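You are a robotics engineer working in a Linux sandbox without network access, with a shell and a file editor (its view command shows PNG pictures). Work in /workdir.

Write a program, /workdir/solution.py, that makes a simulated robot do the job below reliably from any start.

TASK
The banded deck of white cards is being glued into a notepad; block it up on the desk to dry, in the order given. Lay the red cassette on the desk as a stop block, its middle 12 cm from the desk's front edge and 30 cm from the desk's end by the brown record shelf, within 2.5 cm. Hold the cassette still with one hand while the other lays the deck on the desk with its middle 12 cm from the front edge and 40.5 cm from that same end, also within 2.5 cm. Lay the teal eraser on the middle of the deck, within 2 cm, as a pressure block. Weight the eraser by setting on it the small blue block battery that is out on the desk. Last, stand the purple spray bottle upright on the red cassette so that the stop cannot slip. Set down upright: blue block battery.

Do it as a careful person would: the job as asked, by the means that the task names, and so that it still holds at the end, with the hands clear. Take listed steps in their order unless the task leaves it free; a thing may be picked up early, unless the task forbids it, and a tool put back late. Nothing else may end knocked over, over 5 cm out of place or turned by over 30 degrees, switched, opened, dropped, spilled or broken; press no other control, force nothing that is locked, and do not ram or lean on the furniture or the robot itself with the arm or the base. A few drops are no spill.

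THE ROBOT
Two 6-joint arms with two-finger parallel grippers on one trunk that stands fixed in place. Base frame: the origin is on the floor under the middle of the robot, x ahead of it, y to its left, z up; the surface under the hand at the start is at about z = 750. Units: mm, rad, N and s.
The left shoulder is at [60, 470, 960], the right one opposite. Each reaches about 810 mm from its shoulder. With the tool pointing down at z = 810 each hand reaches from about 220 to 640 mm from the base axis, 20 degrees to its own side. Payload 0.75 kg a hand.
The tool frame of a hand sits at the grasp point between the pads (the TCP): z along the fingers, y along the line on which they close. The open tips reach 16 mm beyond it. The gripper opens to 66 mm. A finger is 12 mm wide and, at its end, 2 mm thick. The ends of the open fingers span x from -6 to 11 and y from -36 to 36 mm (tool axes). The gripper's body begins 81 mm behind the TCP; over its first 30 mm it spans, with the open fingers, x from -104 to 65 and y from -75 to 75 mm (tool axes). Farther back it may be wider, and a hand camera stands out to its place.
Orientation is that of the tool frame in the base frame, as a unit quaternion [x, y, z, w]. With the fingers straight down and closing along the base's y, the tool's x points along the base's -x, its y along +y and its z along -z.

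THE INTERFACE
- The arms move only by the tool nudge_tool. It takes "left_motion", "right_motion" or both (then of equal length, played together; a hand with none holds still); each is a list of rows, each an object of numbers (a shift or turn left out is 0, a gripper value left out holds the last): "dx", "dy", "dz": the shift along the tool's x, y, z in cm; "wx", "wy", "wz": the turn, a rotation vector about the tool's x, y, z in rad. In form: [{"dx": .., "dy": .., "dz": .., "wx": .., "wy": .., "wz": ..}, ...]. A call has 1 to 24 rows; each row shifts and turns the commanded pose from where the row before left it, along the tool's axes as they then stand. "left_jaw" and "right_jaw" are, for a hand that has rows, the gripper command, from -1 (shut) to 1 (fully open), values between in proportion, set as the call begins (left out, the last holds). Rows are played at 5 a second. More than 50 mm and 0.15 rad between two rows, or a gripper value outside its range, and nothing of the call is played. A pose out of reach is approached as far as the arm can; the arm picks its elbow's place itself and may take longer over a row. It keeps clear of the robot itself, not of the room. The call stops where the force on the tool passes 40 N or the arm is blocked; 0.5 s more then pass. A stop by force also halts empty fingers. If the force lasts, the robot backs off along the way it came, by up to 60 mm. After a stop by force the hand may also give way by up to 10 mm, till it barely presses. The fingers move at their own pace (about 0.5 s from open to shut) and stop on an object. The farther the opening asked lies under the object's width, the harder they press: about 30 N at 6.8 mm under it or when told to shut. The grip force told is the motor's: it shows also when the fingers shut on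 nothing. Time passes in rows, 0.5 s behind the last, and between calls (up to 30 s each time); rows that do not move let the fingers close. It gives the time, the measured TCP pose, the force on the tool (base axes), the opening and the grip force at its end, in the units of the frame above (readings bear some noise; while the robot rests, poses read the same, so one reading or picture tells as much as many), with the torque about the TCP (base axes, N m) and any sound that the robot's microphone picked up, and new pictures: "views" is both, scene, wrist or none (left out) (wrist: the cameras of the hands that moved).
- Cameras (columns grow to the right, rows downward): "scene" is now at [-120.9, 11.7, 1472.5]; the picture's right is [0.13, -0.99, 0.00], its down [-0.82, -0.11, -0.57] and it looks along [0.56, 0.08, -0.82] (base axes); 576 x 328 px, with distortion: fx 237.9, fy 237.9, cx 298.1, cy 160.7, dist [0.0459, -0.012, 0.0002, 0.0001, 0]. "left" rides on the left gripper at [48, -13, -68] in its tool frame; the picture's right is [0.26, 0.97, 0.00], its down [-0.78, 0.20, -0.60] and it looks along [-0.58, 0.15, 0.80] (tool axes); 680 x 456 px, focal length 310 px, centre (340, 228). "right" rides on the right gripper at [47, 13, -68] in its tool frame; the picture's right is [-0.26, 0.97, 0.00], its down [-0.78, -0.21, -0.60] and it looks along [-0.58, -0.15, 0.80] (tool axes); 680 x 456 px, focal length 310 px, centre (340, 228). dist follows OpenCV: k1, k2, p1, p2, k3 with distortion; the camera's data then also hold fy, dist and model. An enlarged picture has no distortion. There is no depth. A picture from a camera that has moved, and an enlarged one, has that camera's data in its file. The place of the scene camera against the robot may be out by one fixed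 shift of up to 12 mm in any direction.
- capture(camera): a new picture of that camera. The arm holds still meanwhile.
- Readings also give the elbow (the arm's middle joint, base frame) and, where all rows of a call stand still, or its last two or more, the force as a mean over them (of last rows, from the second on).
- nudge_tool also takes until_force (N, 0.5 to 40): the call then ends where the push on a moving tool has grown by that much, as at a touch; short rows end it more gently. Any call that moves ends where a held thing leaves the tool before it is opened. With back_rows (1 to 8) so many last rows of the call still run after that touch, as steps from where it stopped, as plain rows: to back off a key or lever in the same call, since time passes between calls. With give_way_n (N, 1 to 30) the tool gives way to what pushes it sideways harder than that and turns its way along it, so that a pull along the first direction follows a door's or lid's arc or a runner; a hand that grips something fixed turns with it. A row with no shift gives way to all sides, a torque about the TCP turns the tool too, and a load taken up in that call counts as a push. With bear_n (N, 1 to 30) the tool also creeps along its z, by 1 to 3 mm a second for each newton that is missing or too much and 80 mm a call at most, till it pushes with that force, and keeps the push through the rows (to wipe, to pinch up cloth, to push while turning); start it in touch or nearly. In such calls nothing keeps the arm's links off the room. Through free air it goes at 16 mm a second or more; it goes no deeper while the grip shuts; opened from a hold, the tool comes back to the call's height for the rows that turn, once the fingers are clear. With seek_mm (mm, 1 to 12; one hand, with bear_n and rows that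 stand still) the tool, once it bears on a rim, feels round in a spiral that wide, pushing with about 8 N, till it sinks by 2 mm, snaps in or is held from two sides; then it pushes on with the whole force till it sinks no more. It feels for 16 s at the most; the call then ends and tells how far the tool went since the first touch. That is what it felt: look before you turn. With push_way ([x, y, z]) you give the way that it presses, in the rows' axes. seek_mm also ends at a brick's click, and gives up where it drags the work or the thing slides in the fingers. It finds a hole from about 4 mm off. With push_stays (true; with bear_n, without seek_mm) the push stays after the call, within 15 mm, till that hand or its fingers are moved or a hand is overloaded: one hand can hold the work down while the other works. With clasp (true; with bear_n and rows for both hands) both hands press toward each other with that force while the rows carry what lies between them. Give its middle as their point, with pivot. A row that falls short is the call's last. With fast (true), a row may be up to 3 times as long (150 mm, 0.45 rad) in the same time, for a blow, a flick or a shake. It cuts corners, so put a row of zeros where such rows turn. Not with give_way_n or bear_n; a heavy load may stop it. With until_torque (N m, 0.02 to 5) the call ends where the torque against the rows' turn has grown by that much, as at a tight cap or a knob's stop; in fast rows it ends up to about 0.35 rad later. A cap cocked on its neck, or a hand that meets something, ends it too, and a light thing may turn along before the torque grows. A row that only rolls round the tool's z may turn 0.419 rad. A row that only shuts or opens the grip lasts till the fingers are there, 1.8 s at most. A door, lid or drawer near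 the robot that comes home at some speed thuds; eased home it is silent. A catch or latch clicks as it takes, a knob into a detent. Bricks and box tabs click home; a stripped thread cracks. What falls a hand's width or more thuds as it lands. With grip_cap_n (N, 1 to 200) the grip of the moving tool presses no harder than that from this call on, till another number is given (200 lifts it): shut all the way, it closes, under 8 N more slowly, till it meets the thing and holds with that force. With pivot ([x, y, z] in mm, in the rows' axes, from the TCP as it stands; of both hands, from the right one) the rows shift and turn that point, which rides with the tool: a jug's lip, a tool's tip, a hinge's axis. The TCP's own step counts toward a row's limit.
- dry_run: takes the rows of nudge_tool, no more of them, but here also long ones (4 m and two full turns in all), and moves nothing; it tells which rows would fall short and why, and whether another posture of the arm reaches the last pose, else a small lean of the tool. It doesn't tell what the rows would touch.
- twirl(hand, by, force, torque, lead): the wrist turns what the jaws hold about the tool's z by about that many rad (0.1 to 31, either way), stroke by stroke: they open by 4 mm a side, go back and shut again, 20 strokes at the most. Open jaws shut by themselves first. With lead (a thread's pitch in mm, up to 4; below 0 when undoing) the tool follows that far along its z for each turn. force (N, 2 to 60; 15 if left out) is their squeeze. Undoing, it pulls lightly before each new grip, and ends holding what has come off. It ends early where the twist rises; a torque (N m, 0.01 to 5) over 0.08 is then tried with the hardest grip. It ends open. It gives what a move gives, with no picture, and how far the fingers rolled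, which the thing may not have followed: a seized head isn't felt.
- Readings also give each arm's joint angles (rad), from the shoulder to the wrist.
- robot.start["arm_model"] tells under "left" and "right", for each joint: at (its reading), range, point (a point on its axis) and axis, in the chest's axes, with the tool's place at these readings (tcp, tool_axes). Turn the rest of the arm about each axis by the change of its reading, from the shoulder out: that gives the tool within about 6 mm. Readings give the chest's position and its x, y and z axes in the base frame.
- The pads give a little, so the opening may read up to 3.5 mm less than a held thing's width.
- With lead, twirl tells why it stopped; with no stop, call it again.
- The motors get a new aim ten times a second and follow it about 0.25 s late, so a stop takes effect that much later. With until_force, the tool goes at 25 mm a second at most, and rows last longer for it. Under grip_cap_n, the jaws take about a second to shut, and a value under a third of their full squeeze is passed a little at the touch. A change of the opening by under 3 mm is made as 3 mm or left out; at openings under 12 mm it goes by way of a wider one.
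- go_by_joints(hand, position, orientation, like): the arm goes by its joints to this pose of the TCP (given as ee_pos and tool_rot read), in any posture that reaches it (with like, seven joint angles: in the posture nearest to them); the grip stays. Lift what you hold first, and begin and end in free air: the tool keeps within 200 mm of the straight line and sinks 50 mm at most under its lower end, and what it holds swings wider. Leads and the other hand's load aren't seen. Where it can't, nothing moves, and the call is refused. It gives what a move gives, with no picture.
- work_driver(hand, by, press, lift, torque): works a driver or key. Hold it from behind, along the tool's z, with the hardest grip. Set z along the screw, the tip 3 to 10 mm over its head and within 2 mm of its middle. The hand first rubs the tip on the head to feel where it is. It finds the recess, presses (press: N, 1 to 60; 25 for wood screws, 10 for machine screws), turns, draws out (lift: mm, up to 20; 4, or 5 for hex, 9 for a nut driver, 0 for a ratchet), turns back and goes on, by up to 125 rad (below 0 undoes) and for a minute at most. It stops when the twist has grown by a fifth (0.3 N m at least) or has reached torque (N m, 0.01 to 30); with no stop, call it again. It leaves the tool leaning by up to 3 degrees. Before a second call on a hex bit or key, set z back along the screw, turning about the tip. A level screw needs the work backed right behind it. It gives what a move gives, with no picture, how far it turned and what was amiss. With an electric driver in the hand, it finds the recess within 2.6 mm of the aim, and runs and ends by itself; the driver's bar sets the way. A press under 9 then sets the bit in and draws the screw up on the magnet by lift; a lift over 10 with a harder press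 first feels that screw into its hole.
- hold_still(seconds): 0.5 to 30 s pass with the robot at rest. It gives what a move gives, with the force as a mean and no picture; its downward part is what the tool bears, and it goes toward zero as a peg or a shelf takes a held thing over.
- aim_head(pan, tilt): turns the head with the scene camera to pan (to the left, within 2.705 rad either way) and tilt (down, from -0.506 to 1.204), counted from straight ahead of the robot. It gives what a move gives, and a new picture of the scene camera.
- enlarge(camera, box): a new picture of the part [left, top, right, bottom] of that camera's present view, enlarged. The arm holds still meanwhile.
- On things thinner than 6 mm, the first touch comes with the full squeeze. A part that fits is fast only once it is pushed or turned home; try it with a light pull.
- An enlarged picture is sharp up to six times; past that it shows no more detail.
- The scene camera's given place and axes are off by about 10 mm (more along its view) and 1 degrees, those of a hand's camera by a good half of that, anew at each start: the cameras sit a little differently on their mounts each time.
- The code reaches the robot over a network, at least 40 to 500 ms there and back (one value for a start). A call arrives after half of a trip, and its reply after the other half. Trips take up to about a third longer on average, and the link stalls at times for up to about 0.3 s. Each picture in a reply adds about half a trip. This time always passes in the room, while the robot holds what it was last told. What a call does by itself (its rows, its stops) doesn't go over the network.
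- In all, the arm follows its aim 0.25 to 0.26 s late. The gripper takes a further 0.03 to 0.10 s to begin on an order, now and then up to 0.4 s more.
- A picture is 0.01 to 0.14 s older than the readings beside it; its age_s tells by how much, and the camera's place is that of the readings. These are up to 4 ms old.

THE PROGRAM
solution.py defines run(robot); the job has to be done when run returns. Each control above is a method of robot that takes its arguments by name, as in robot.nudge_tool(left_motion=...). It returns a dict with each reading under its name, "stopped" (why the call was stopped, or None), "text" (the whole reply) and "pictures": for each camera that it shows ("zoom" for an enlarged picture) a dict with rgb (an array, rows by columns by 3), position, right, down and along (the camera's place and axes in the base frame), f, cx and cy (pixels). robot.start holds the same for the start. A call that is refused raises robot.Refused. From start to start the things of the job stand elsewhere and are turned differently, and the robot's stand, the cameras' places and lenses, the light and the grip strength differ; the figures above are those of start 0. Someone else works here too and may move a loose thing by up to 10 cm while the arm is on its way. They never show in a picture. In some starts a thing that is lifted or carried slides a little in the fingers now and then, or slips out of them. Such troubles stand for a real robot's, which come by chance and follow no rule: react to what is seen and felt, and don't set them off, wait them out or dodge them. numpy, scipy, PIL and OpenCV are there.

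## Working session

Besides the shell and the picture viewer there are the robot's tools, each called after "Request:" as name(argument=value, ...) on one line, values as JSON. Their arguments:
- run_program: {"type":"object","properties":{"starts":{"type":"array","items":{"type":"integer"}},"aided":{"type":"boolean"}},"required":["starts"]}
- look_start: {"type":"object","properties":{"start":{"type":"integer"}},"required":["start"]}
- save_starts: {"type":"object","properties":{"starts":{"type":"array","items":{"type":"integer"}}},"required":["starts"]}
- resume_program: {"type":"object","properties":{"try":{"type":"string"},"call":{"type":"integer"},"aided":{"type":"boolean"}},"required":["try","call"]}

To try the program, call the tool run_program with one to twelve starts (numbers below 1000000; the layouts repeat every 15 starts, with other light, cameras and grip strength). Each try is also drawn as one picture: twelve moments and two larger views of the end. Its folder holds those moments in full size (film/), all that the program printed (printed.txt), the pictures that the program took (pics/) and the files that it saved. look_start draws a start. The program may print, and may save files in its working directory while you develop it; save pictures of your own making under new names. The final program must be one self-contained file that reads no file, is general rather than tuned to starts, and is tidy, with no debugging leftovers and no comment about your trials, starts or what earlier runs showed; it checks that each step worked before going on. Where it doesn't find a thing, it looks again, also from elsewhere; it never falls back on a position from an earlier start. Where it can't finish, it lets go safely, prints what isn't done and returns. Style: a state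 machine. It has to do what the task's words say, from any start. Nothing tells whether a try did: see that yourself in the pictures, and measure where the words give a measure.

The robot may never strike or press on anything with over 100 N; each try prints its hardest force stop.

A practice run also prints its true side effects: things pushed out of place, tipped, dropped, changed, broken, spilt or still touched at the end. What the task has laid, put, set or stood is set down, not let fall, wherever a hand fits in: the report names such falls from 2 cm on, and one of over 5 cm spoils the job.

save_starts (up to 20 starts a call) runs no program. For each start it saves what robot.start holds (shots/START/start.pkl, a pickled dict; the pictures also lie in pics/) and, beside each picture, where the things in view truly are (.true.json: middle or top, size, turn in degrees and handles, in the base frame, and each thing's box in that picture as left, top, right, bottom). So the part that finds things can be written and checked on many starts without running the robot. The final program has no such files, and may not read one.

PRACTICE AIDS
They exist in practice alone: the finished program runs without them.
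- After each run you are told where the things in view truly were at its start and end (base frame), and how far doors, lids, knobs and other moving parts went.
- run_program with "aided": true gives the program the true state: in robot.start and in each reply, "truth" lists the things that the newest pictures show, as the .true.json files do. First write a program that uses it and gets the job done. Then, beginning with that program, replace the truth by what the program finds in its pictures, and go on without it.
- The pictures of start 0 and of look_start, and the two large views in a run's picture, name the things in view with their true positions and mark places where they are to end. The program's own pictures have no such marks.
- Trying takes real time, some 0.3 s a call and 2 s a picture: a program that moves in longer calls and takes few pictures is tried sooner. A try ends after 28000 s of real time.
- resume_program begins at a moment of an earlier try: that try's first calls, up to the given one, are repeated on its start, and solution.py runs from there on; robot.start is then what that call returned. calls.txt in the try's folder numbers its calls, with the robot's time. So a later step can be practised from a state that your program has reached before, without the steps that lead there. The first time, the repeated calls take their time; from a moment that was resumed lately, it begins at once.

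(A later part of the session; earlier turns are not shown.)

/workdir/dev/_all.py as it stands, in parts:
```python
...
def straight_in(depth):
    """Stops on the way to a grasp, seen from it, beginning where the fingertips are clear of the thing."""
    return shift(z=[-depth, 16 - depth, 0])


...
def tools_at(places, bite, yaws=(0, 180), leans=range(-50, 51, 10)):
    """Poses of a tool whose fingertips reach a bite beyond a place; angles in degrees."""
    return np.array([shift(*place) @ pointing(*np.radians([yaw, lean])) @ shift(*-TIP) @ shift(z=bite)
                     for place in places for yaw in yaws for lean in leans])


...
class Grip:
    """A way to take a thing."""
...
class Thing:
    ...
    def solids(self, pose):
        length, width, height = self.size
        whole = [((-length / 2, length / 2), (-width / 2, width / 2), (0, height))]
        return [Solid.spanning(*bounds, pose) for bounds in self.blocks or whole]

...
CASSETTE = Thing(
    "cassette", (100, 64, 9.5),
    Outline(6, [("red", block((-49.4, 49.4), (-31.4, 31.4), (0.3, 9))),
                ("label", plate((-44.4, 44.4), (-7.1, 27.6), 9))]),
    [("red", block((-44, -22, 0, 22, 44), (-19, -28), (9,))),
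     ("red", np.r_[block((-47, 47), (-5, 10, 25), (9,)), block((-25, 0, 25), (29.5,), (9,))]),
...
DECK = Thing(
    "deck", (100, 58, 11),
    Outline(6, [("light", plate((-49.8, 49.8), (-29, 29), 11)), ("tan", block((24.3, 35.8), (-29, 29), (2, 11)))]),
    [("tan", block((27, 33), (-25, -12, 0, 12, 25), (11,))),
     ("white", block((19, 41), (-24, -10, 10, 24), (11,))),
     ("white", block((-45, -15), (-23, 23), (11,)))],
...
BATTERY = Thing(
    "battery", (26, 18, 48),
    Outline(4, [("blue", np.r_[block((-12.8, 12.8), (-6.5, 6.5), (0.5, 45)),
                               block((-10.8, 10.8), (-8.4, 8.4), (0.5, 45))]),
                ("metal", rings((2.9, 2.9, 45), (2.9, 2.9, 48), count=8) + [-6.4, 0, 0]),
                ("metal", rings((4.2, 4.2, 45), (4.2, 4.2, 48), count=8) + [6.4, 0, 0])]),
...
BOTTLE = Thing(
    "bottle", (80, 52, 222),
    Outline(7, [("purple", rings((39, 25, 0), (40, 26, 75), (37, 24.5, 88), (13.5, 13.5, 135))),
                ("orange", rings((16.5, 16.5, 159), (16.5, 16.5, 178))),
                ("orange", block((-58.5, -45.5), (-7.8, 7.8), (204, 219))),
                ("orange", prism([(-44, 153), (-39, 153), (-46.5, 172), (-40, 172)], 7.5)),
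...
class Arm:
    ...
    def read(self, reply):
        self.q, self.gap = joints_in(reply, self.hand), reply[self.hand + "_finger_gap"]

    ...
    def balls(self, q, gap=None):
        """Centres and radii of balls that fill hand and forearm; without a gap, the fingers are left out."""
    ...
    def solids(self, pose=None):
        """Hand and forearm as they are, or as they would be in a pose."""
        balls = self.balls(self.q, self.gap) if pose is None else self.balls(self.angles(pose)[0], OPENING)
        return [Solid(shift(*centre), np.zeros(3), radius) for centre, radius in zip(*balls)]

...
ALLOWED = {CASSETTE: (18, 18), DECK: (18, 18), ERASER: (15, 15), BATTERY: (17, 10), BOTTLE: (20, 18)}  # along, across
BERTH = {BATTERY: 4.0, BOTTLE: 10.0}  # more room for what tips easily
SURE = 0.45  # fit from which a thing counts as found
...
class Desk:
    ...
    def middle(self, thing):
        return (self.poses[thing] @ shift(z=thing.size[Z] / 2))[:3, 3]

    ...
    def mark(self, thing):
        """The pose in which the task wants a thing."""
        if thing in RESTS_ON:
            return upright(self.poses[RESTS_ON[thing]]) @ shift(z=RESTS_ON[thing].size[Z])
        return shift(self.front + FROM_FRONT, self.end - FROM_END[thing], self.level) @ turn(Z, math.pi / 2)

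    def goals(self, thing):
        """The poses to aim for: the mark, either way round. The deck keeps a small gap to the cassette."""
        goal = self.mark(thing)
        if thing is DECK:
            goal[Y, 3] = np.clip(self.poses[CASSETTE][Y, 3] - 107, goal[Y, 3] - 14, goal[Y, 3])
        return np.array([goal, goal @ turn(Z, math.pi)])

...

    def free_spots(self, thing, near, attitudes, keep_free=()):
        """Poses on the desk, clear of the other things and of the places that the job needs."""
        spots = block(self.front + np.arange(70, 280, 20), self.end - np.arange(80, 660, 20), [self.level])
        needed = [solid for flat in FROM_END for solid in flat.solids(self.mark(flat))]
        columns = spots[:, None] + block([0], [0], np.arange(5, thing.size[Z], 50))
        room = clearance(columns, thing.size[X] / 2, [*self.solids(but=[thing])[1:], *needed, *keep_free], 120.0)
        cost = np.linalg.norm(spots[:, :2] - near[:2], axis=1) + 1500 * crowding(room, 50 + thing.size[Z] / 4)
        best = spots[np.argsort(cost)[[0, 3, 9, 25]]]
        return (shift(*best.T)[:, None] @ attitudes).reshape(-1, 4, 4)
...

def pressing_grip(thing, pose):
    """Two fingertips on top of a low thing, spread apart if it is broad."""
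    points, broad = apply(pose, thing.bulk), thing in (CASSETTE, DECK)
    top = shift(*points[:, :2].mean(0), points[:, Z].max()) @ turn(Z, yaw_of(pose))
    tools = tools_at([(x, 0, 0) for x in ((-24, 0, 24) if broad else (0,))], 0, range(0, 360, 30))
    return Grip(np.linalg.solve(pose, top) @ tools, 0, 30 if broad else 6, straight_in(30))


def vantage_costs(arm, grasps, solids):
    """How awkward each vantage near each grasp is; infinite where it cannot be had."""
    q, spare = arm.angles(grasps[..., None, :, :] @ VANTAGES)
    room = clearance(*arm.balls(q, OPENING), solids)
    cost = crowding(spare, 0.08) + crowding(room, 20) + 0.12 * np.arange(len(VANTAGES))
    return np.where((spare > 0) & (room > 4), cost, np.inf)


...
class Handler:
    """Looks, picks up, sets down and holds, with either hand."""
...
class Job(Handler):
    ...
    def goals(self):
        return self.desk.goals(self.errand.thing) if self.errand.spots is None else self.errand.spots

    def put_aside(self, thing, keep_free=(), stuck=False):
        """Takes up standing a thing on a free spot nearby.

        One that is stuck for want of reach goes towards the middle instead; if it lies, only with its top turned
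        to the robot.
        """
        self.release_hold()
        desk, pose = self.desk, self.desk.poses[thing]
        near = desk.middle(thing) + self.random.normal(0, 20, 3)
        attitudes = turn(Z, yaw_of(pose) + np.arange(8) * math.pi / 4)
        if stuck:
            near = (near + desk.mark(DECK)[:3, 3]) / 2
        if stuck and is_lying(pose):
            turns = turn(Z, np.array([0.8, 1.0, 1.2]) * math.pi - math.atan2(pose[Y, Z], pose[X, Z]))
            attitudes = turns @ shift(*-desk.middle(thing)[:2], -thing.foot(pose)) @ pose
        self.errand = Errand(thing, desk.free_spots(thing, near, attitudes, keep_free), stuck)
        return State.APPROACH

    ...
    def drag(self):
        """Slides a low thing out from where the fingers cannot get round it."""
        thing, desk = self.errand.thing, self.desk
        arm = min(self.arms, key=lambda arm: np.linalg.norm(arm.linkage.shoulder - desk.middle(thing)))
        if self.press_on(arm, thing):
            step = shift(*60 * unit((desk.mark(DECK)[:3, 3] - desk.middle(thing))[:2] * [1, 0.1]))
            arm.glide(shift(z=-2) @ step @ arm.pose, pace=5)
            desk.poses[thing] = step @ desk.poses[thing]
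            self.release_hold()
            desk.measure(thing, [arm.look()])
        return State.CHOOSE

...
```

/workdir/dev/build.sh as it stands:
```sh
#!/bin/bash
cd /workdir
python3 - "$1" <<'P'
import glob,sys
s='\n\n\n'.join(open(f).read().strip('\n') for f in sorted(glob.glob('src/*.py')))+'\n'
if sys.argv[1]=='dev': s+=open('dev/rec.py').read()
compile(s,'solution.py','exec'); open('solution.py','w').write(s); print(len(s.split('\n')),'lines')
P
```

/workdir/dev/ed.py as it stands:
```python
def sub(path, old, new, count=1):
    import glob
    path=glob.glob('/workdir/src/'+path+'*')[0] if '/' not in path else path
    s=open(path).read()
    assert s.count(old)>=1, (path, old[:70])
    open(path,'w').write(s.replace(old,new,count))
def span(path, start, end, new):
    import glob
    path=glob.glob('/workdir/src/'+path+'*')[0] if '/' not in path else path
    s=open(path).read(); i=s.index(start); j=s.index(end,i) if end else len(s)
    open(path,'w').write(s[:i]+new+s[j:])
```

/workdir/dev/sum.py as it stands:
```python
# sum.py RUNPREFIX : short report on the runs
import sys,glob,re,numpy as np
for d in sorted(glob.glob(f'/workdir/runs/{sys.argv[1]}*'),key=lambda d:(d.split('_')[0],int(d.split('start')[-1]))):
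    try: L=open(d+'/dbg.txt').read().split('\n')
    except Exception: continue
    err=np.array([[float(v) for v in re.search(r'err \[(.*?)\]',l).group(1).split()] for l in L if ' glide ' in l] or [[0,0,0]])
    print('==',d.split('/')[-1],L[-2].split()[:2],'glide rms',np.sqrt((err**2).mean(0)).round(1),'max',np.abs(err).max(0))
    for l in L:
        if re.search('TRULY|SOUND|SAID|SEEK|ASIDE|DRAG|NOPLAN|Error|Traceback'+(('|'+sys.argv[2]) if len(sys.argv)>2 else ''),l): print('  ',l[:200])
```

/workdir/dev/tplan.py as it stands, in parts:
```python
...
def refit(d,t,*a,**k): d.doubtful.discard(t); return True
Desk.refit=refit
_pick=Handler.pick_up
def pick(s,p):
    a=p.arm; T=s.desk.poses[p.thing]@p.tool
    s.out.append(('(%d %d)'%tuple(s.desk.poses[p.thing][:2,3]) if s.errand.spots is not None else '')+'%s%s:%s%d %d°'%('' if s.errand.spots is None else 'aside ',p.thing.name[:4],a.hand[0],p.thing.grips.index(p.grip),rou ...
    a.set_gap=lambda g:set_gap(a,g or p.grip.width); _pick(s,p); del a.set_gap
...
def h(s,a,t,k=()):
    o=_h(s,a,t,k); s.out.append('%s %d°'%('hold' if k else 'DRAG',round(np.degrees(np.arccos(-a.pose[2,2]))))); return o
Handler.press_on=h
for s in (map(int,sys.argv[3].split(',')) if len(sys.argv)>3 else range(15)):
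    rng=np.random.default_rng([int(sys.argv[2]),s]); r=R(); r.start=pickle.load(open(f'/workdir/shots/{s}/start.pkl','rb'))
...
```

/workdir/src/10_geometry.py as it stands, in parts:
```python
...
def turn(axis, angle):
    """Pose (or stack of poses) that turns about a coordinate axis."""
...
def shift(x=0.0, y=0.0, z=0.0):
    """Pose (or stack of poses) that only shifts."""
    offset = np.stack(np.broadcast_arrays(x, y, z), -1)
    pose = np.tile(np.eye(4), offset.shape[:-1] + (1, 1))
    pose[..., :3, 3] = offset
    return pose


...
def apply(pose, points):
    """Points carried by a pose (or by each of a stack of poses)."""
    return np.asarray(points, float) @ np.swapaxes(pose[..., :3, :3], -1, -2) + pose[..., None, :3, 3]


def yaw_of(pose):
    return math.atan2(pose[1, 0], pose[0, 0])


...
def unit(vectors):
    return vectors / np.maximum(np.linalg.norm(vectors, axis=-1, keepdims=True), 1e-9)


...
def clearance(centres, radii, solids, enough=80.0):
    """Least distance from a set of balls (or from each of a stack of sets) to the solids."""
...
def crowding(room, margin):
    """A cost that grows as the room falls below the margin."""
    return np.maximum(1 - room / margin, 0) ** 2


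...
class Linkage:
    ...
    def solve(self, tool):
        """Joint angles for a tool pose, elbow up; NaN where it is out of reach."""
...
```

```bash
cd /workdir && python3 - <<'P'
exec(open('/workdir/dev/ed.py').read())
sub('50','BERTH = {BATTERY: 4.0, BOTTLE: 10.0}','BERTH = {BATTERY: 3.0, BOTTLE: 5.0}')
span('60','def pressing_grip(','def vantage_costs','''def pressing_grip(thing, pose):
    """Two fingertips on top of a low thing, spread apart if it is broad."""
    points = apply(pose, thing.bulk)
    top = np.linalg.solve(pose, shift(*points[:, :2].mean(0), points[:, Z].max()) @ turn(Z, yaw_of(pose)))
    if thing in (CASSETTE, DECK):
        tools = tools_at([(-24, 0, 0), (0, 0, 0), (24, 0, 0)], 0, range(0, 360, 30), range(-40, 41, 10))
        return Grip(top @ tools, 0, 30, straight_in(30))
    return Grip(top @ tools_at([(0, 0, 0)], 0, range(0, 360, 30)), 0, 6, straight_in(30))


''')
sub('70',"near = (near + desk.mark(DECK)[:3, 3]) / 2","near += 70 * unit(np.array([360, math.copysign(160, near[Y]), near[Z]]) - near)")
sub('70',"One that is stuck for want of reach goes towards the middle instead; if it lies, only with its top turned\n        to the robot.","One that is stuck goes towards where an arm reaches well; if it lies, it only gets its top turned\n        to the robot.")
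sub('70',"step = shift(*60 * unit((desk.mark(DECK)[:3, 3] - desk.middle(thing))[:2] * [1, 0.1]))","step = shift(*np.clip(self.errand.spots[0, :2, 3] - desk.middle(thing)[:2], -70, 70))")
sub('/workdir/dev/tplan.py',"Desk.refit=refit","Desk.refit=refit; Handler.seek=lambda s,t:s.desk.doubtful.discard(t)")
P
dev/build.sh dev; (for k in 1 2 3; do python3 dev/tplan.py 4 $k | sed "s/^/4,$k: /"; done; python3 dev/tplan.py 3 1 | sed "s/^/3,1: /") > /tmp/a.txt & (python3 dev/tplan.py 0 0; for k in 1 2 3 4 5 6 7 8; do python3 dev/tplan.py 1 $k | sed "s/^/1,$k: /"; done)  > /tmp/b.txt; wait; cat /tmp/a.txt /tmp/b.txt | sed -E 's/(cass|deck|eras):[lr][0-9] [0-9]+° \| //g; s/hold [0-9]+° \| //' | grep -E 'aside.*aside.*aside|not done|:.*".*:'; head -15 /tmp/b.txt | grep aside; grep -c aside /tmp/b.txt
```

```text
1798 lines
4,1: 1 battery(523 147 y-109) (563 216)aside bott:l1 75° | (523 147)aside batt:l0 10° | (549 174)aside batt:l0 40° | batt:l0 20° | bott:l1 75° | "done" 9s
4,1: 3 battery(515 76 y53) DRAG 20° | DRAG 20° | DRAG 20° | DRAG 10° | DRAG 10° | "not done: battery, bottle" 3s
4,1: 12 battery(438 -52 y87) (438 -52)aside batt:r1 0° | (499 -115)aside batt:r1 10° | (479 -135)aside batt:r1 10° | (459 -175)aside batt:r1 0° | (439 -175)aside batt:r1 0° | (419 -184)aside batt:r1 40° | batt:r0 0° | bott:l0 40° | "done" 7s
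4,2: 0 battery(448 33 y110) DRAG 40° | (375 190)aside bott:l0 0° | (426 67)aside batt:l1 0° | (374 170)aside batt:l1 40° | batt:l0 10° | bott:l0 0° | "done" 6s
4,2: 1 battery(651 -8 y164) "DRAG: no way to hold the battery" | "DRAG: no way to hold the battery" | "DRAG: no way to hold the battery" | "not done: battery, bottle" 2s
4,2: 2 battery(546 -132 y47) (493 122)aside bott:l0 10° | DRAG 20° | (531 -137)aside batt:r1 0° | (549 -194)aside batt:r1 30° | batt:r0 10° | bott:l0 30° | "done" 4s
4,2: 7 battery(548 65 y-49) DRAG 30° | DRAG 30° | DRAG 40° | DRAG 30° | DRAG 20° | "not done: battery, bottle" 2s
4,2: 14 battery(510 17 y100) DRAG 40° | DRAG 20° | (425 51)aside batt:l1 0° | (369 195)aside batt:l1 10° | (369 204)aside batt:l1 50° | batt:l1 30° | bott:l0 0° | "done" 6s
4,3: 1 battery(531 134 y-21) DRAG 50° | DRAG 30° | DRAG 30° | DRAG 40° | DRAG 40° | "not done: battery, bottle" 2s
4,3: 5 battery(528 80 y157) "DRAG: no way to hold the battery" | "DRAG: no way to hold the battery" | "DRAG: no way to hold the battery" | "not done: battery, bottle" 3s
4,3: 8 battery(436 30 y56) DRAG 20° | DRAG 30° | DRAG 20° | DRAG 30° | DRAG 20° | "not done: battery, bottle" 3s
4,3: 11 battery(477 -60 y-178) (477 -60)aside batt:l1 30° | (502 219)aside bott:l0 10° | (500 199)aside bott:l0 0° | (480 199)aside bott:l0 10° | (400 199)aside bott:r1 75° | batt:l0 30° | bott:r0 20° | "done" 12s
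4,3: 12 battery(412 -47 y38) (498 104)aside bott:l0 40° | (412 -47)aside batt:r0 0° | (524 -149)aside batt:r0 40° | batt:r0 0° | bott:l0 10° | "done" 5s
3,1: 10 bottle(586 313 y-6) batt:r0 30° | DRAG 10° | "DRAG: out of reach for the left hand" | DRAG 20° | "DRAG: out of reach for the left hand" | DRAG 10° | "DRAG: out of reach for the left hand" | "not done: bottle" 1s
2  (493 122)aside bott:l0 10° | cass:l0 20° | hold 20° | deck:r0 10° | eras:r0 0° | batt:r0 20° | bott:l0 20° | "done" 3s
19
```

```bash
cd /workdir && python3 - <<'P'
exec(open('/workdir/dev/ed.py').read())
sub('70',"step = shift(*np.clip(self.errand.spots[0, :2, 3] - desk.middle(thing)[:2], -70, 70))","step = desk.inward(thing)")
sub('70',"near += 70 * unit(np.array([360, math.copysign(160, near[Y]), near[Z]]) - near)","near += desk.inward(thing)[:3, 3]")
sub('50','''    def free_spots(''','''    def inward(self, thing):
        """A short shift that takes a thing towards where an arm reaches well, and not into the others."""
        angles = np.arange(16) * math.pi / 8
        steps = shift(60 * np.cos(angles), 60 * np.sin(angles))
        ends = apply(steps @ self.poses[thing], thing.bulk)
        away = np.linalg.norm(np.abs(ends[..., :2].mean(1)) - (360, 180), axis=1)
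        return steps[np.argmin(away + 300 * crowding(clearance(ends, 0.0, self.solids(but=[thing])[1:]), 30))]

    def free_spots(''')
sub('50',"1500 * crowding(room, 50 + thing.size[Z] / 4)","800 * crowding(room, 50 + thing.size[Z] / 4)")
P
cat > /tmp/f.py <<'E'
import sys
sys.argv=['x','0','0']
src=open('/workdir/dev/tplan.py').read().replace("for s in (map","""
BERTH[BOTTLE]=0;BERTH[BATTERY]=0
def pick2(s,p):
    a=p.arm; T=s.desk.poses[p.thing]@p.tool@p.grip.way_in; G=s.goals()[p.choice]@p.tool
    r=[clearance(*a.balls(a.angles(x)[0],p.grip.opening),s.desk.solids(but=[p.thing])[1:]).min().round() for x in (T,G[None])]
    pick(s,p); s.out[-1]+=' r%d/%d'%tuple(r)
Handler.pick_up=pick2
for s in (map""")
exec(src)
E
python3 /tmp/f.py;  (for k in 1 2 3; do python3 dev/tplan.py 4 $k | sed "s/^/4,$k: /"; done) | sed -E 's/(cass|deck|eras):[lr][0-9] [0-9]+° \| //g; s/hold [0-9]+° \| //' | grep -E 'not done|:.*".*:'
```

```text
0  cass:l0 10° r7/51 | hold 40° | deck:r0 0° r18/53 | eras:r0 0° r78/13 | batt:r0 20° r80/37 | bott:l0 0° r80/80 | "done" 2s
1  cass:l1 0° r28/64 | hold 20° | deck:r1 20° r40/52 | eras:r0 20° r75/13 | batt:l0 40° r35/35 | bott:l0 20° r80/80 | "done" 1s
2  cass:l0 20° r5/24 | hold 30° | deck:r0 0° r80/23 | eras:r0 0° r80/13 | batt:r0 20° r45/34 | bott:l0 30° r80/80 | "done" 3s
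3  cass:l1 0° r32/34 | hold 40° | deck:r1 10° r47/49 | eras:r0 0° r63/13 | batt:l0 10° r25/37 | bott:l0 10° r80/80 | "done" 2s
4  cass:l1 20° r22/34 | hold 20° | deck:r0 10° r80/44 | eras:r0 10° r80/13 | batt:l1 20° r47/33 | bott:l0 0° r80/80 | "done" 2s
5  cass:l1 20° r8/36 | hold 40° | deck:r1 10° r56/44 | eras:r0 10° r30/13 | batt:l0 10° r22/37 | bott:l0 0° r80/80 | "done" 3s
6  cass:l0 10° r24/24 | hold 20° | deck:r0 0° r25/53 | eras:r0 0° r80/13 | batt:r0 20° r39/34 | bott:l0 10° r80/80 | "done" 1s
7  cass:l1 10° r26/16 | hold 20° | deck:r1 20° r35/52 | eras:r0 20° r58/13 | batt:l1 30° r26/29 | bott:l0 40° r80/80 | "done" 2s
8  cass:l1 10° r44/69 | hold 30° | deck:r0 0° r71/53 | eras:r0 0° r80/13 | batt:r1 20° r73/33 | bott:l0 20° r80/80 | "done" 2s
9  cass:l0 10° r45/54 | hold 20° | deck:r0 0° r29/51 | eras:r0 0° r80/13 | batt:r1 10° r50/33 | bott:l0 20° r80/80 | "done" 1s
10  cass:l1 10° r30/24 | hold 20° | deck:r0 0° r66/43 | eras:r0 10° r57/13 | batt:r0 30° r35/36 | bott:l0 10° r80/80 | "done" 2s
11  cass:l0 10° r69/54 | hold 20° | deck:r0 0° r64/53 | eras:r0 0° r78/13 | batt:l0 30° r29/36 | bott:l0 20° r80/80 | "done" 2s
12  cass:l1 10° r24/32 | hold 30° | deck:r0 0° r20/53 | eras:r0 0° r42/13 | batt:r0 40° r22/31 | bott:l0 40° r80/80 | "done" 1s
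13  cass:l0 10° r19/8 | hold 20° | deck:r0 0° r8/48 | eras:r0 0° r32/13 | batt:l0 10° r32/36 | bott:l0 0° r80/80 | "done" 2s
14  cass:l0 0° r25/54 | hold 20° | deck:r0 0° r32/45 | eras:r0 0° r34/13 | batt:l0 10° r32/37 | bott:l0 0° r80/80 | "done" 1s
4,2: 1 battery(651 -8 y164) "DRAG: no way to hold the battery" | "DRAG: no way to hold the battery" | "DRAG: no way to hold the battery" | "not done: battery, bottle" 1s
4,3: 5 battery(528 80 y157) "DRAG: no way to hold the battery" | "DRAG: no way to hold the battery" | "DRAG: no way to hold the battery" | "not done: battery, bottle" 2s/workdir/dev/tplan.py:18: RuntimeWarning: invalid value encountered in arccos
  s.out.append(('(%d %d)'%tuple(s.desk.poses[p.thing][:2,3]) if s.errand.spots is not None else '')+'%s%s:%s%d %d°'%('' if s.errand.spots is None else 'aside ',p.thing.name[:4],a.hand[0],p.thing.grips.index(p.grip),round(np.degrees(np.arccos(-T[2,2])))))
Traceback (most recent call last):
  File "/workdir/dev/tplan.py", line 46, in <module>
    t0=time.time(); J.run(); print=print0
                    ~~~~~^^
  File "/workdir/dev/_all.py", line 1498, in run
    state = actions[state]()
  File "/workdir/dev/_all.py", line 1620, in grasp
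    self.pick_up(self.way)
    ~~~~~~~~~~~~^^^^^^^^^^
  File "/workdir/dev/tplan.py", line 18, in pick
    s.out.append(('(%d %d)'%tuple(s.desk.poses[p.thing][:2,3]) if s.errand.spots is not None else '')+'%s%s:%s%d %d°'%('' if s.errand.spots is None else 'aside ',p.thing.name[:4],a.hand[0],p.thing.grips.index(p.grip),round(np.degrees(np.arccos(-T[2,2])))))
                                                                                                                                                                                                                         ~~~~~^^^^^^^^^^^^^^^^^^^^^^^^^^^^^^^^
ValueError: cannot convert float NaN to integer
```

```bash
cd /workdir && sed -i 's/np.arccos(-T\[2,2\])/np.arccos(min(1,-T[2,2]))/; s/np.arccos(-a.pose\[2,2\])/np.arccos(min(1,-a.pose[2,2]))/' dev/tplan.py && dev/build.sh dev
```

```text
1806 lines
```

Request:
run_program(starts=[5,7,12,15,17,18], aided=true)

```text
start 5: the program ran to its end; ended at 449 s after 216 calls; force stops 0; side effects: none; picture: runs/009_start5/film.png
truly, at the start (base frame, mm): cassette middle [324.0, 165.0, 755.0], turned -90.0 degrees; desk front top [395.0, -650.0, 750.0], turned -90.0 degrees; banded card deck middle [328.0, -118.0, 755.0], turned -90.0 degrees; eraser middle [462.0, -76.0, 756.0], turned -90.0 degrees; block battery middle [476.0, 31.0, 774.0], turned -73.0 degrees; desk cleaner bottle middle [442.0, 197.0, 862.0], turned -178.0 degrees; card reader middle [635.0, -50.0, 763.0], turned -90.0 degrees; memory card middle [606.0, 41.0, 751.0], turned -80.0 degrees; usb dock middle [650.0, -170.0, 764.0], turned -90.0 degrees; memory card middle [616.0, 88.0, 751.0], turned -105.0 degrees; usb stick middle [605.0, -284.0, 754.0], turned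 -20.0 degrees; reader cord middle [683.0, -117.0, 754.0]; crumpled paper ball middle [601.0, 341.0, 770.0], turned -90.0 degrees
truly, at the end (base frame, mm): cassette middle [370.0, 99.0, 755.0], turned -91.0 degrees; desk front top [395.0, -650.0, 750.0], turned -90.0 degrees; banded card deck middle [373.0, -6.0, 755.0], turned -90.0 degrees; eraser middle [374.0, 1.0, 767.0], turned -90.0 degrees; block battery middle [372.0, 0.0, 797.0], turned -91.0 degrees; desk cleaner bottle middle [370.0, 109.0, 872.0], turned -90.0 degrees; desk cleaner bottle trigger middle [371.0, 139.0, 940.0], turned to -0.0 degrees (shut 0.0, open 20.0)
truly, parts that move: desk cleaner bottle trigger turns from 0 (shut) to 20 (open) degrees: -0 at the start, -0 to -0 on the way, -0 at the end; tape rewind key slides from 0 (shut) to 2 (open) mm: -0 at the start, -0 to -0 on the way, -0 at the end; tape play key slides from 0 (shut) to 2 (open) mm: -0 at the start, -0 to -0 on the way, -0 at the end; pitch wheel turns from -40 (shut) to 40 (open) degrees: -0 at the start, -0 to -0 on the way, -0 at the end; top drawer unit drawer slides from 0 (shut) to 455 (open) mm: 0 at the start, 0 to 0 on the way, 0 at the end; tape forward key slides from 0 (shut) to 2 (open) mm: -0 at the start, -0 to -0 on the way, -0 at the end; tape stop key slides from 0 (shut) to 2 (open) mm: -0 at the start, -0 to -0 on the way, -0 at the end; modulation wheel turns from 0 (shut) to 80 (open) degrees: -0 at the start, -0 to -0 on the way, -0 at the end
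done
t 449.3 calls 216 views 70 cpu 25

start 7: the program ran to its end; ended at 466 s after 229 calls; force stops 0; side effects: none; picture: runs/009_start7/film.png
truly, at the start (base frame, mm): cassette middle [430.0, 174.0, 755.0], turned -90.0 degrees; desk front top [445.0, -650.0, 750.0], turned -90.0 degrees; banded card deck middle [416.0, -123.0, 755.0], turned -90.0 degrees; eraser middle [526.0, -102.0, 756.0], turned -90.0 degrees; block battery middle [508.0, 101.0, 774.0], turned 66.0 degrees; desk cleaner bottle middle [565.0, 231.0, 862.0], turned -107.0 degrees; desk cleaner bottle trigger middle [573.0, 260.0, 930.0], turned to -0.0 degrees (shut 0.0, open 20.0)
truly, at the end (base frame, mm): cassette middle [424.0, 96.0, 755.0], turned 91.0 degrees; desk front top [445.0, -650.0, 750.0], turned -90.0 degrees; banded card deck middle [411.0, -10.0, 755.0], turned -90.0 degrees; eraser middle [415.0, -7.0, 767.0], turned -89.0 degrees; block battery middle [416.0, -9.0, 797.0], turned 91.0 degrees; desk cleaner bottle middle [424.0, 107.0, 872.0], turned -89.0 degrees; desk cleaner bottle trigger middle [423.0, 138.0, 940.0], turned to -0.0 degrees (shut 0.0, open 20.0)
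truly, parts that move: desk cleaner bottle trigger turns from 0 (shut) to 20 (open) degrees: -0 at the start, -0 to -0 on the way, -0 at the end; top drawer unit drawer slides from 0 (shut) to 455 (open) mm: 0 at the start, 0 to 0 on the way, 0 at the end; tape play key slides from 0 (shut) to 2 (open) mm: -0 at the start, -0 to -0 on the way, -0 at the end; tape rewind key slides from 0 (shut) to 2 (open) mm: -0 at the start, -0 to -0 on the way, -0 at the end; tape forward key slides from 0 (shut) to 2 (open) mm: -0 at the start, -0 to -0 on the way, -0 at the end; pitch wheel turns from -40 (shut) to 40 (open) degrees: -0 at the start, -0 to -0 on the way, -0 at the end; modulation wheel turns from 0 (shut) to 80 (open) degrees: -0 at the start, -0 to -0 on the way, -0 at the end; microphone switch turns from -10 (shut) to 10 (open) degrees: -10 at the start, -10 to -10 on the way, -10 at the end
done
t 466.3 calls 229 views 80 cpu 27

start 12: the program ran to its end; ended at 1250 s after 588 calls; force stops 0; side effects: none; picture: runs/009_start12/film.png
truly, at the start (base frame, mm): cassette middle [325.0, 110.0, 755.0], turned -90.0 degrees; banded card deck middle [324.0, -136.0, 755.0], turned -90.0 degrees; eraser middle [411.0, -154.0, 756.0], turned -90.0 degrees; block battery middle [498.0, 12.0, 774.0], turned 37.0 degrees; desk cleaner bottle middle [495.0, 96.0, 862.0], turned 67.0 degrees; desk cleaner bottle trigger middle [482.0, 68.0, 930.0], turned to -0.0 degrees (shut 0.0, open 20.0); crumpled paper ball middle [601.0, 291.0, 770.0], turned -90.0 degrees; memory card middle [616.0, 38.0, 751.0], turned -105.0 degrees; memory card middle [606.0, -9.0, 751.0], turned -80.0 degrees; mobile phone middle [670.0, 200.0, 754.0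], turned -84.0 degrees; card reader middle [635.0, -100.0, 763.0], turned -90.0 degrees; usb dock middle [650.0, -220.0, 764.0], turned -90.0 degrees; reader cord middle [683.0, -167.0, 754.0]; usb stick middle [605.0, -334.0, 754.0], turned -20.0 degrees; cassette middle [720.0, 70.0, 755.0], turned -82.0 degrees
truly, at the end (base frame, mm): cassette middle [376.0, 40.0, 755.0], turned -95.0 degrees; desk front top [395.0, -700.0, 750.0], turned -90.0 degrees; banded card deck middle [369.0, -67.0, 755.0], turned -90.0 degrees; eraser middle [376.0, -67.0, 767.0], turned -91.0 degrees; block battery middle [376.0, -65.0, 797.0], turned 89.0 degrees; desk cleaner bottle middle [381.0, 29.0, 872.0], turned 85.0 degrees
truly, parts that move: desk cleaner bottle trigger turns from 0 (shut) to 20 (open) degrees: -0 at the start, -0 to -0 on the way, -0 at the end; top drawer unit drawer slides from 0 (shut) to 455 (open) mm: 0 at the start, 0 to 0 on the way, 0 at the end; tape stop key slides from 0 (shut) to 2 (open) mm: -0 at the start, -0 to -0 on the way, -0 at the end; microphone switch turns from -10 (shut) to 10 (open) degrees: -10 at the start, -10 to -10 on the way, -10 at the end; tape play key slides from 0 (shut) to 2 (open) mm: -0 at the start, -0 to -0 on the way, -0 at the end; tape forward key slides from 0 (shut) to 2 (open) mm: -0 at the start, -0 to -0 on the way, -0 at the end; tape rewind key slides from 0 (shut) to 2 (open) mm: -0 at the start, -0 to -0 on the way, -0 at the end; tape eject key slides from 0 (shut) to 2 (open) mm: -0 at the start, -0 to -0 on the way, -0 at the end
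CARRY: the cassette is not where it was laid
CARRY: the cassette is not where it was laid
CARRY: the cassette is not where it was laid
CARRY: the cassette is not where it was laid
CHECK: the deck is not in its place
done
t 1249.7 calls 588 views 182 cpu 43

start 15: the program ran to its end; ended at 491 s after 224 calls; force stops 0; side effects: none; picture: runs/009_start15/film.png
truly, at the start (base frame, mm): cassette middle [261.0, 133.0, 755.0], turned -90.0 degrees; desk front top [345.0, -700.0, 750.0], turned -90.0 degrees; banded card deck middle [268.0, -119.0, 755.0], turned -90.0 degrees; eraser middle [336.0, -198.0, 756.0], turned -90.0 degrees; block battery middle [476.0, -23.0, 774.0], turned 59.0 degrees; desk cleaner bottle middle [369.0, 183.0, 862.0], turned 48.0 degrees; desk cleaner bottle trigger middle [349.0, 160.0, 930.0], turned to -0.0 degrees (shut 0.0, open 20.0); crumpled paper ball middle [551.0, 291.0, 770.0], turned -90.0 degrees; memory card middle [566.0, 38.0, 751.0], turned -105.0 degrees; memory card middle [556.0, -9.0, 751.0], turned -80.0 degrees; mobile phone middle [620.0, 200.0, 754.0], turned -84.0 degrees
truly, at the end (base frame, mm): cassette middle [322.0, 47.0, 755.0], turned -89.0 degrees; desk front top [345.0, -700.0, 750.0], turned -90.0 degrees; banded card deck middle [322.0, -59.0, 755.0], turned -89.0 degrees; eraser middle [323.0, -57.0, 767.0], turned -89.0 degrees; block battery middle [324.0, -51.0, 797.0], turned 90.0 degrees; desk cleaner bottle middle [319.0, 38.0, 872.0], turned 93.0 degrees; pitch wheel middle [555.0, -565.0, 790.0], turned to -0.0 degrees (shut -40.0, open 40.0); volume slider middle [555.0, -627.0, 813.0], slid to 22.0 (shut 0.0, open 44.0); modulation wheel middle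 [556.0, -595.0, 790.0], turned to -0.0 degrees (shut 0.0, open 80.0)
truly, parts that move: desk cleaner bottle trigger turns from 0 (shut) to 20 (open) degrees: -0 at the start, -0 to -0 on the way, -0 at the end; pitch wheel turns from -40 (shut) to 40 (open) degrees: -0 at the start, -0 to -0 on the way, -0 at the end; volume slider slides from 0 (shut) to 44 (open) mm: 22 at the start, 22 to 22 on the way, 22 at the end; modulation wheel turns from 0 (shut) to 80 (open) degrees: -0 at the start, -0 to -0 on the way, -0 at the end; tape rewind key slides from 0 (shut) to 2 (open) mm: -0 at the start, -0 to -0 on the way, -0 at the end; tape play key slides from 0 (shut) to 2 (open) mm: -0 at the start, -0 to -0 on the way, -0 at the end; tape forward key slides from 0 (shut) to 2 (open) mm: -0 at the start, -0 to -0 on the way, -0 at the end; tape stop key slides from 0 (shut) to 2 (open) mm: -0 at the start, -0 to -0 on the way, -0 at the end
done
t 490.7 calls 224 views 77 cpu 28

start 17: the program ran to its end; ended at 608 s after 257 calls; force stops 0; side effects: none; picture: runs/009_start17/film.png
truly, at the start (base frame, mm): cassette middle [374.0, 153.0, 755.0], turned -90.0 degrees; desk front top [445.0, -750.0, 750.0], turned -90.0 degrees; banded card deck middle [352.0, -179.0, 755.0], turned -90.0 degrees; eraser middle [505.0, -286.0, 756.0], turned -90.0 degrees; block battery middle [510.0, -74.0, 774.0], turned -170.0 degrees; desk cleaner bottle middle [488.0, 131.0, 862.0], turned -58.0 degrees; desk cleaner bottle trigger middle [471.0, 157.0, 930.0], turned to -0.0 degrees (shut 0.0, open 20.0); crumpled paper ball middle [651.0, 241.0, 770.0], turned -90.0 degrees
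truly, at the end (base frame, mm): cassette middle [424.0, -1.0, 755.0], turned 90.0 degrees; desk front top [445.0, -750.0, 750.0], turned -90.0 degrees; banded card deck middle [419.0, -108.0, 755.0], turned -90.0 degrees; eraser middle [422.0, -102.0, 767.0], turned -90.0 degrees; block battery middle [424.0, -100.0, 797.0], turned -90.0 degrees; desk cleaner bottle middle [428.0, 6.0, 872.0], turned -89.0 degrees
truly, parts that move: desk cleaner bottle trigger turns from 0 (shut) to 20 (open) degrees: -0 at the start, -0 to -0 on the way, -0 at the end; top drawer unit drawer slides from 0 (shut) to 455 (open) mm: 0 at the start, 0 to 0 on the way, 0 at the end; tape rewind key slides from 0 (shut) to 2 (open) mm: -0 at the start, -0 to -0 on the way, -0 at the end; microphone switch turns from -10 (shut) to 10 (open) degrees: -10 at the start, -10 to -10 on the way, -10 at the end; tape play key slides from 0 (shut) to 2 (open) mm: -0 at the start, -0 to -0 on the way, -0 at the end; tape forward key slides from 0 (shut) to 2 (open) mm: -0 at the start, -0 to -0 on the way, -0 at the end
done
t 607.3 calls 257 views 89 cpu 28

start 18: the program ran to its end; ended at 588 s after 268 calls; force stops 0; side effects: none; picture: runs/009_start18/film.png
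truly, at the start (base frame, mm): cassette middle [332.0, 147.0, 755.0], turned -90.0 degrees; desk front top [395.0, -700.0, 750.0], turned -90.0 degrees; banded card deck middle [304.0, -210.0, 755.0], turned -90.0 degrees; eraser middle [474.0, -163.0, 756.0], turned -90.0 degrees; block battery middle [478.0, 57.0, 774.0], turned 88.0 degrees; desk cleaner bottle middle [433.0, 228.0, 862.0], turned -49.0 degrees; desk cleaner bottle trigger middle [413.0, 251.0, 930.0], turned to -0.0 degrees (shut 0.0, open 20.0); card reader middle [635.0, -100.0, 763.0], turned -90.0 degrees; memory card middle [606.0, -9.0, 751.0], turned -80.0 degrees; usb dock middle [650.0, -220.0, 764.0], turned -90.0 degrees
truly, at the end (base frame, mm): cassette middle [374.0, 201.0, 755.0], turned -90.0 degrees; desk front top [395.0, -700.0, 750.0], turned -90.0 degrees; banded card deck middle [375.0, 91.0, 755.0], turned -92.0 degrees; eraser middle [374.0, 94.0, 767.0], turned -91.0 degrees; block battery middle [373.0, 93.0, 797.0], turned 90.0 degrees; desk cleaner bottle middle [379.0, 203.0, 872.0], turned -91.0 degrees; desk cleaner bottle trigger middle [379.0, 234.0, 940.0], turned to -0.0 degrees (shut 0.0, open 20.0)
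truly, parts that move: desk cleaner bottle trigger turns from 0 (shut) to 20 (open) degrees: -0 at the start, -0 to -0 on the way, -0 at the end; top drawer unit drawer slides from 0 (shut) to 455 (open) mm: 0 at the start, 0 to 0 on the way, 0 at the end; tape rewind key slides from 0 (shut) to 2 (open) mm: -0 at the start, -0 to -0 on the way, -0 at the end; tape play key slides from 0 (shut) to 2 (open) mm: -0 at the start, -0 to -0 on the way, -0 at the end; tape forward key slides from 0 (shut) to 2 (open) mm: -0 at the start, -0 to -0 on the way, -0 at the end; tape stop key slides from 0 (shut) to 2 (open) mm: -0 at the start, -0 to -0 on the way, -0 at the end; tape eject key slides from 0 (shut) to 2 (open) mm: -0 at the start, -0 to -0 on the way, -0 at the end; pitch wheel turns from -40 (shut) to 40 (open) degrees: -0 at the start, -0 to -0 on the way, -0 at the end
done
t 587.0 calls 268 views 93 cpu 28
```

```bash
cd /workdir; ls; wc -l src/*.py; python3 dev/sum.py 009 | head -150
```

```text
dev
pics
runs
shots
solution.py
src
start0
view
   23 src/00_head.py
  213 src/10_geometry.py
  225 src/20_view.py
  272 src/30_things.py
  197 src/40_arm.py
  199 src/50_desk.py
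  319 src/60_handler.py
  256 src/70_job.py
 1704 total
== 009_start5 ['449.3', '#216'] glide rms [1.4 1.2 3.9] max [ 3.9  3.2 11.8]
    449.3 #216 SAID done
    449.3 #216 SAID t 449.3 calls 216 views 70 cpu 25
== 009_start7 ['466.3', '#229'] glide rms [1.2 0.9 3.4] max [ 3.2  2.8 10.3]
    337.5 #149 TRULY MOVED banded card deck [420.0, -8.0, 755.0] -90.0 -> [411.0, -8.0, 755.0] -90.0 0
    337.5 #149 TRULY MOVED eraser [422.0, -5.0, 767.0] -90.0 -> [414.0, -6.0, 767.0] -90.0 0
    466.3 #229 SAID done
    466.3 #229 SAID t 466.3 calls 229 views 80 cpu 27
== 009_start12 ['1249.7', '#588'] glide rms [1.5 1.4 4.7] max [ 4.6  5.3 16.1]
    179.9 #60 TRULY MOVED cassette [325.0, 110.0, 755.0] -90.0 -> [377.0, 44.0, 755.0] -92.0 0
    184.2 #63 SEEK cassette
    314.6 #134 SAID CARRY: the cassette is not where it was laid
    350.1 #149 SEEK cassette
    366.3 #155 SEEK deck
    458.5 #199 SAID CARRY: the cassette is not where it was laid
    465.8 #202 TRULY MOVED banded card deck [449.0, -65.0, 774.0] -90.0 -> [449.0, -65.0, 755.0] -90.0 0
    489.8 #213 SEEK cassette
    509.3 #220 SEEK deck
    597.1 #261 SAID CARRY: the cassette is not where it was laid
    628.2 #275 SEEK cassette
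    647.7 #282 SEEK deck
    738.5 #323 SAID CARRY: the cassette is not where it was laid
    745.5 #326 TRULY MOVED banded card deck [473.0, -50.0, 765.0] -88.0 -> [473.0, -50.0, 755.0] -88.0 0
    769.9 #337 SEEK cassette
    789.8 #344 SEEK deck
    843.3 #364 TRULY MOVED cassette [369.0, 45.0, 755.0] -90.0 -> [369.0, 32.0, 755.0] -91.0 0
    904.6 #400 SAID CHECK: the deck is not in its place
    958.9 #428 TRULY MOVED banded card deck [370.0, -70.0, 767.0] -91.0 -> [370.0, -70.0, 755.0] -93.0 0
   1002.5 #452 TRULY MOVED cassette [370.0, 53.0, 755.0] -94.0 -> [376.0, 44.0, 755.0] -95.0 0
   1249.7 #588 SAID done
   1249.7 #588 SAID t 1249.7 calls 588 views 182 cpu 43
== 009_start15 ['490.7', '#224'] glide rms [1.3 1.3 3.4] max [ 3.4  4.  12.1]
    490.7 #224 SAID done
    490.7 #224 SAID t 490.7 calls 224 views 77 cpu 28
== 009_start17 ['607.3', '#257'] glide rms [1.2 0.9 4.8] max [ 3.3  2.3 16.1]
    180.4 #56 NOPLAN cassette
    180.4 #56 NOPLAN cassette
    180.4 #56 NOPLAN cassette
    180.4 #56 NOPLAN cassette
    180.4 #56 PUT_ASIDE bottle
    607.3 #257 SAID done
    607.3 #257 SAID t 607.3 calls 257 views 89 cpu 28
== 009_start18 ['587.0', '#268'] glide rms [1.5 1.1 3.5] max [ 3.8  2.3 11.5]
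    168.9 #55 PUT_ASIDE bottle
    254.8 #97 TRULY MOVED cassette [328.0, 147.0, 755.0] -90.0 -> [318.0, 146.0, 755.0] -90.0 0
    359.2 #154 SEEK deck
    587.0 #268 SAID done
    587.0 #268 SAID t 587.0 calls 268 views 93 cpu 28
```

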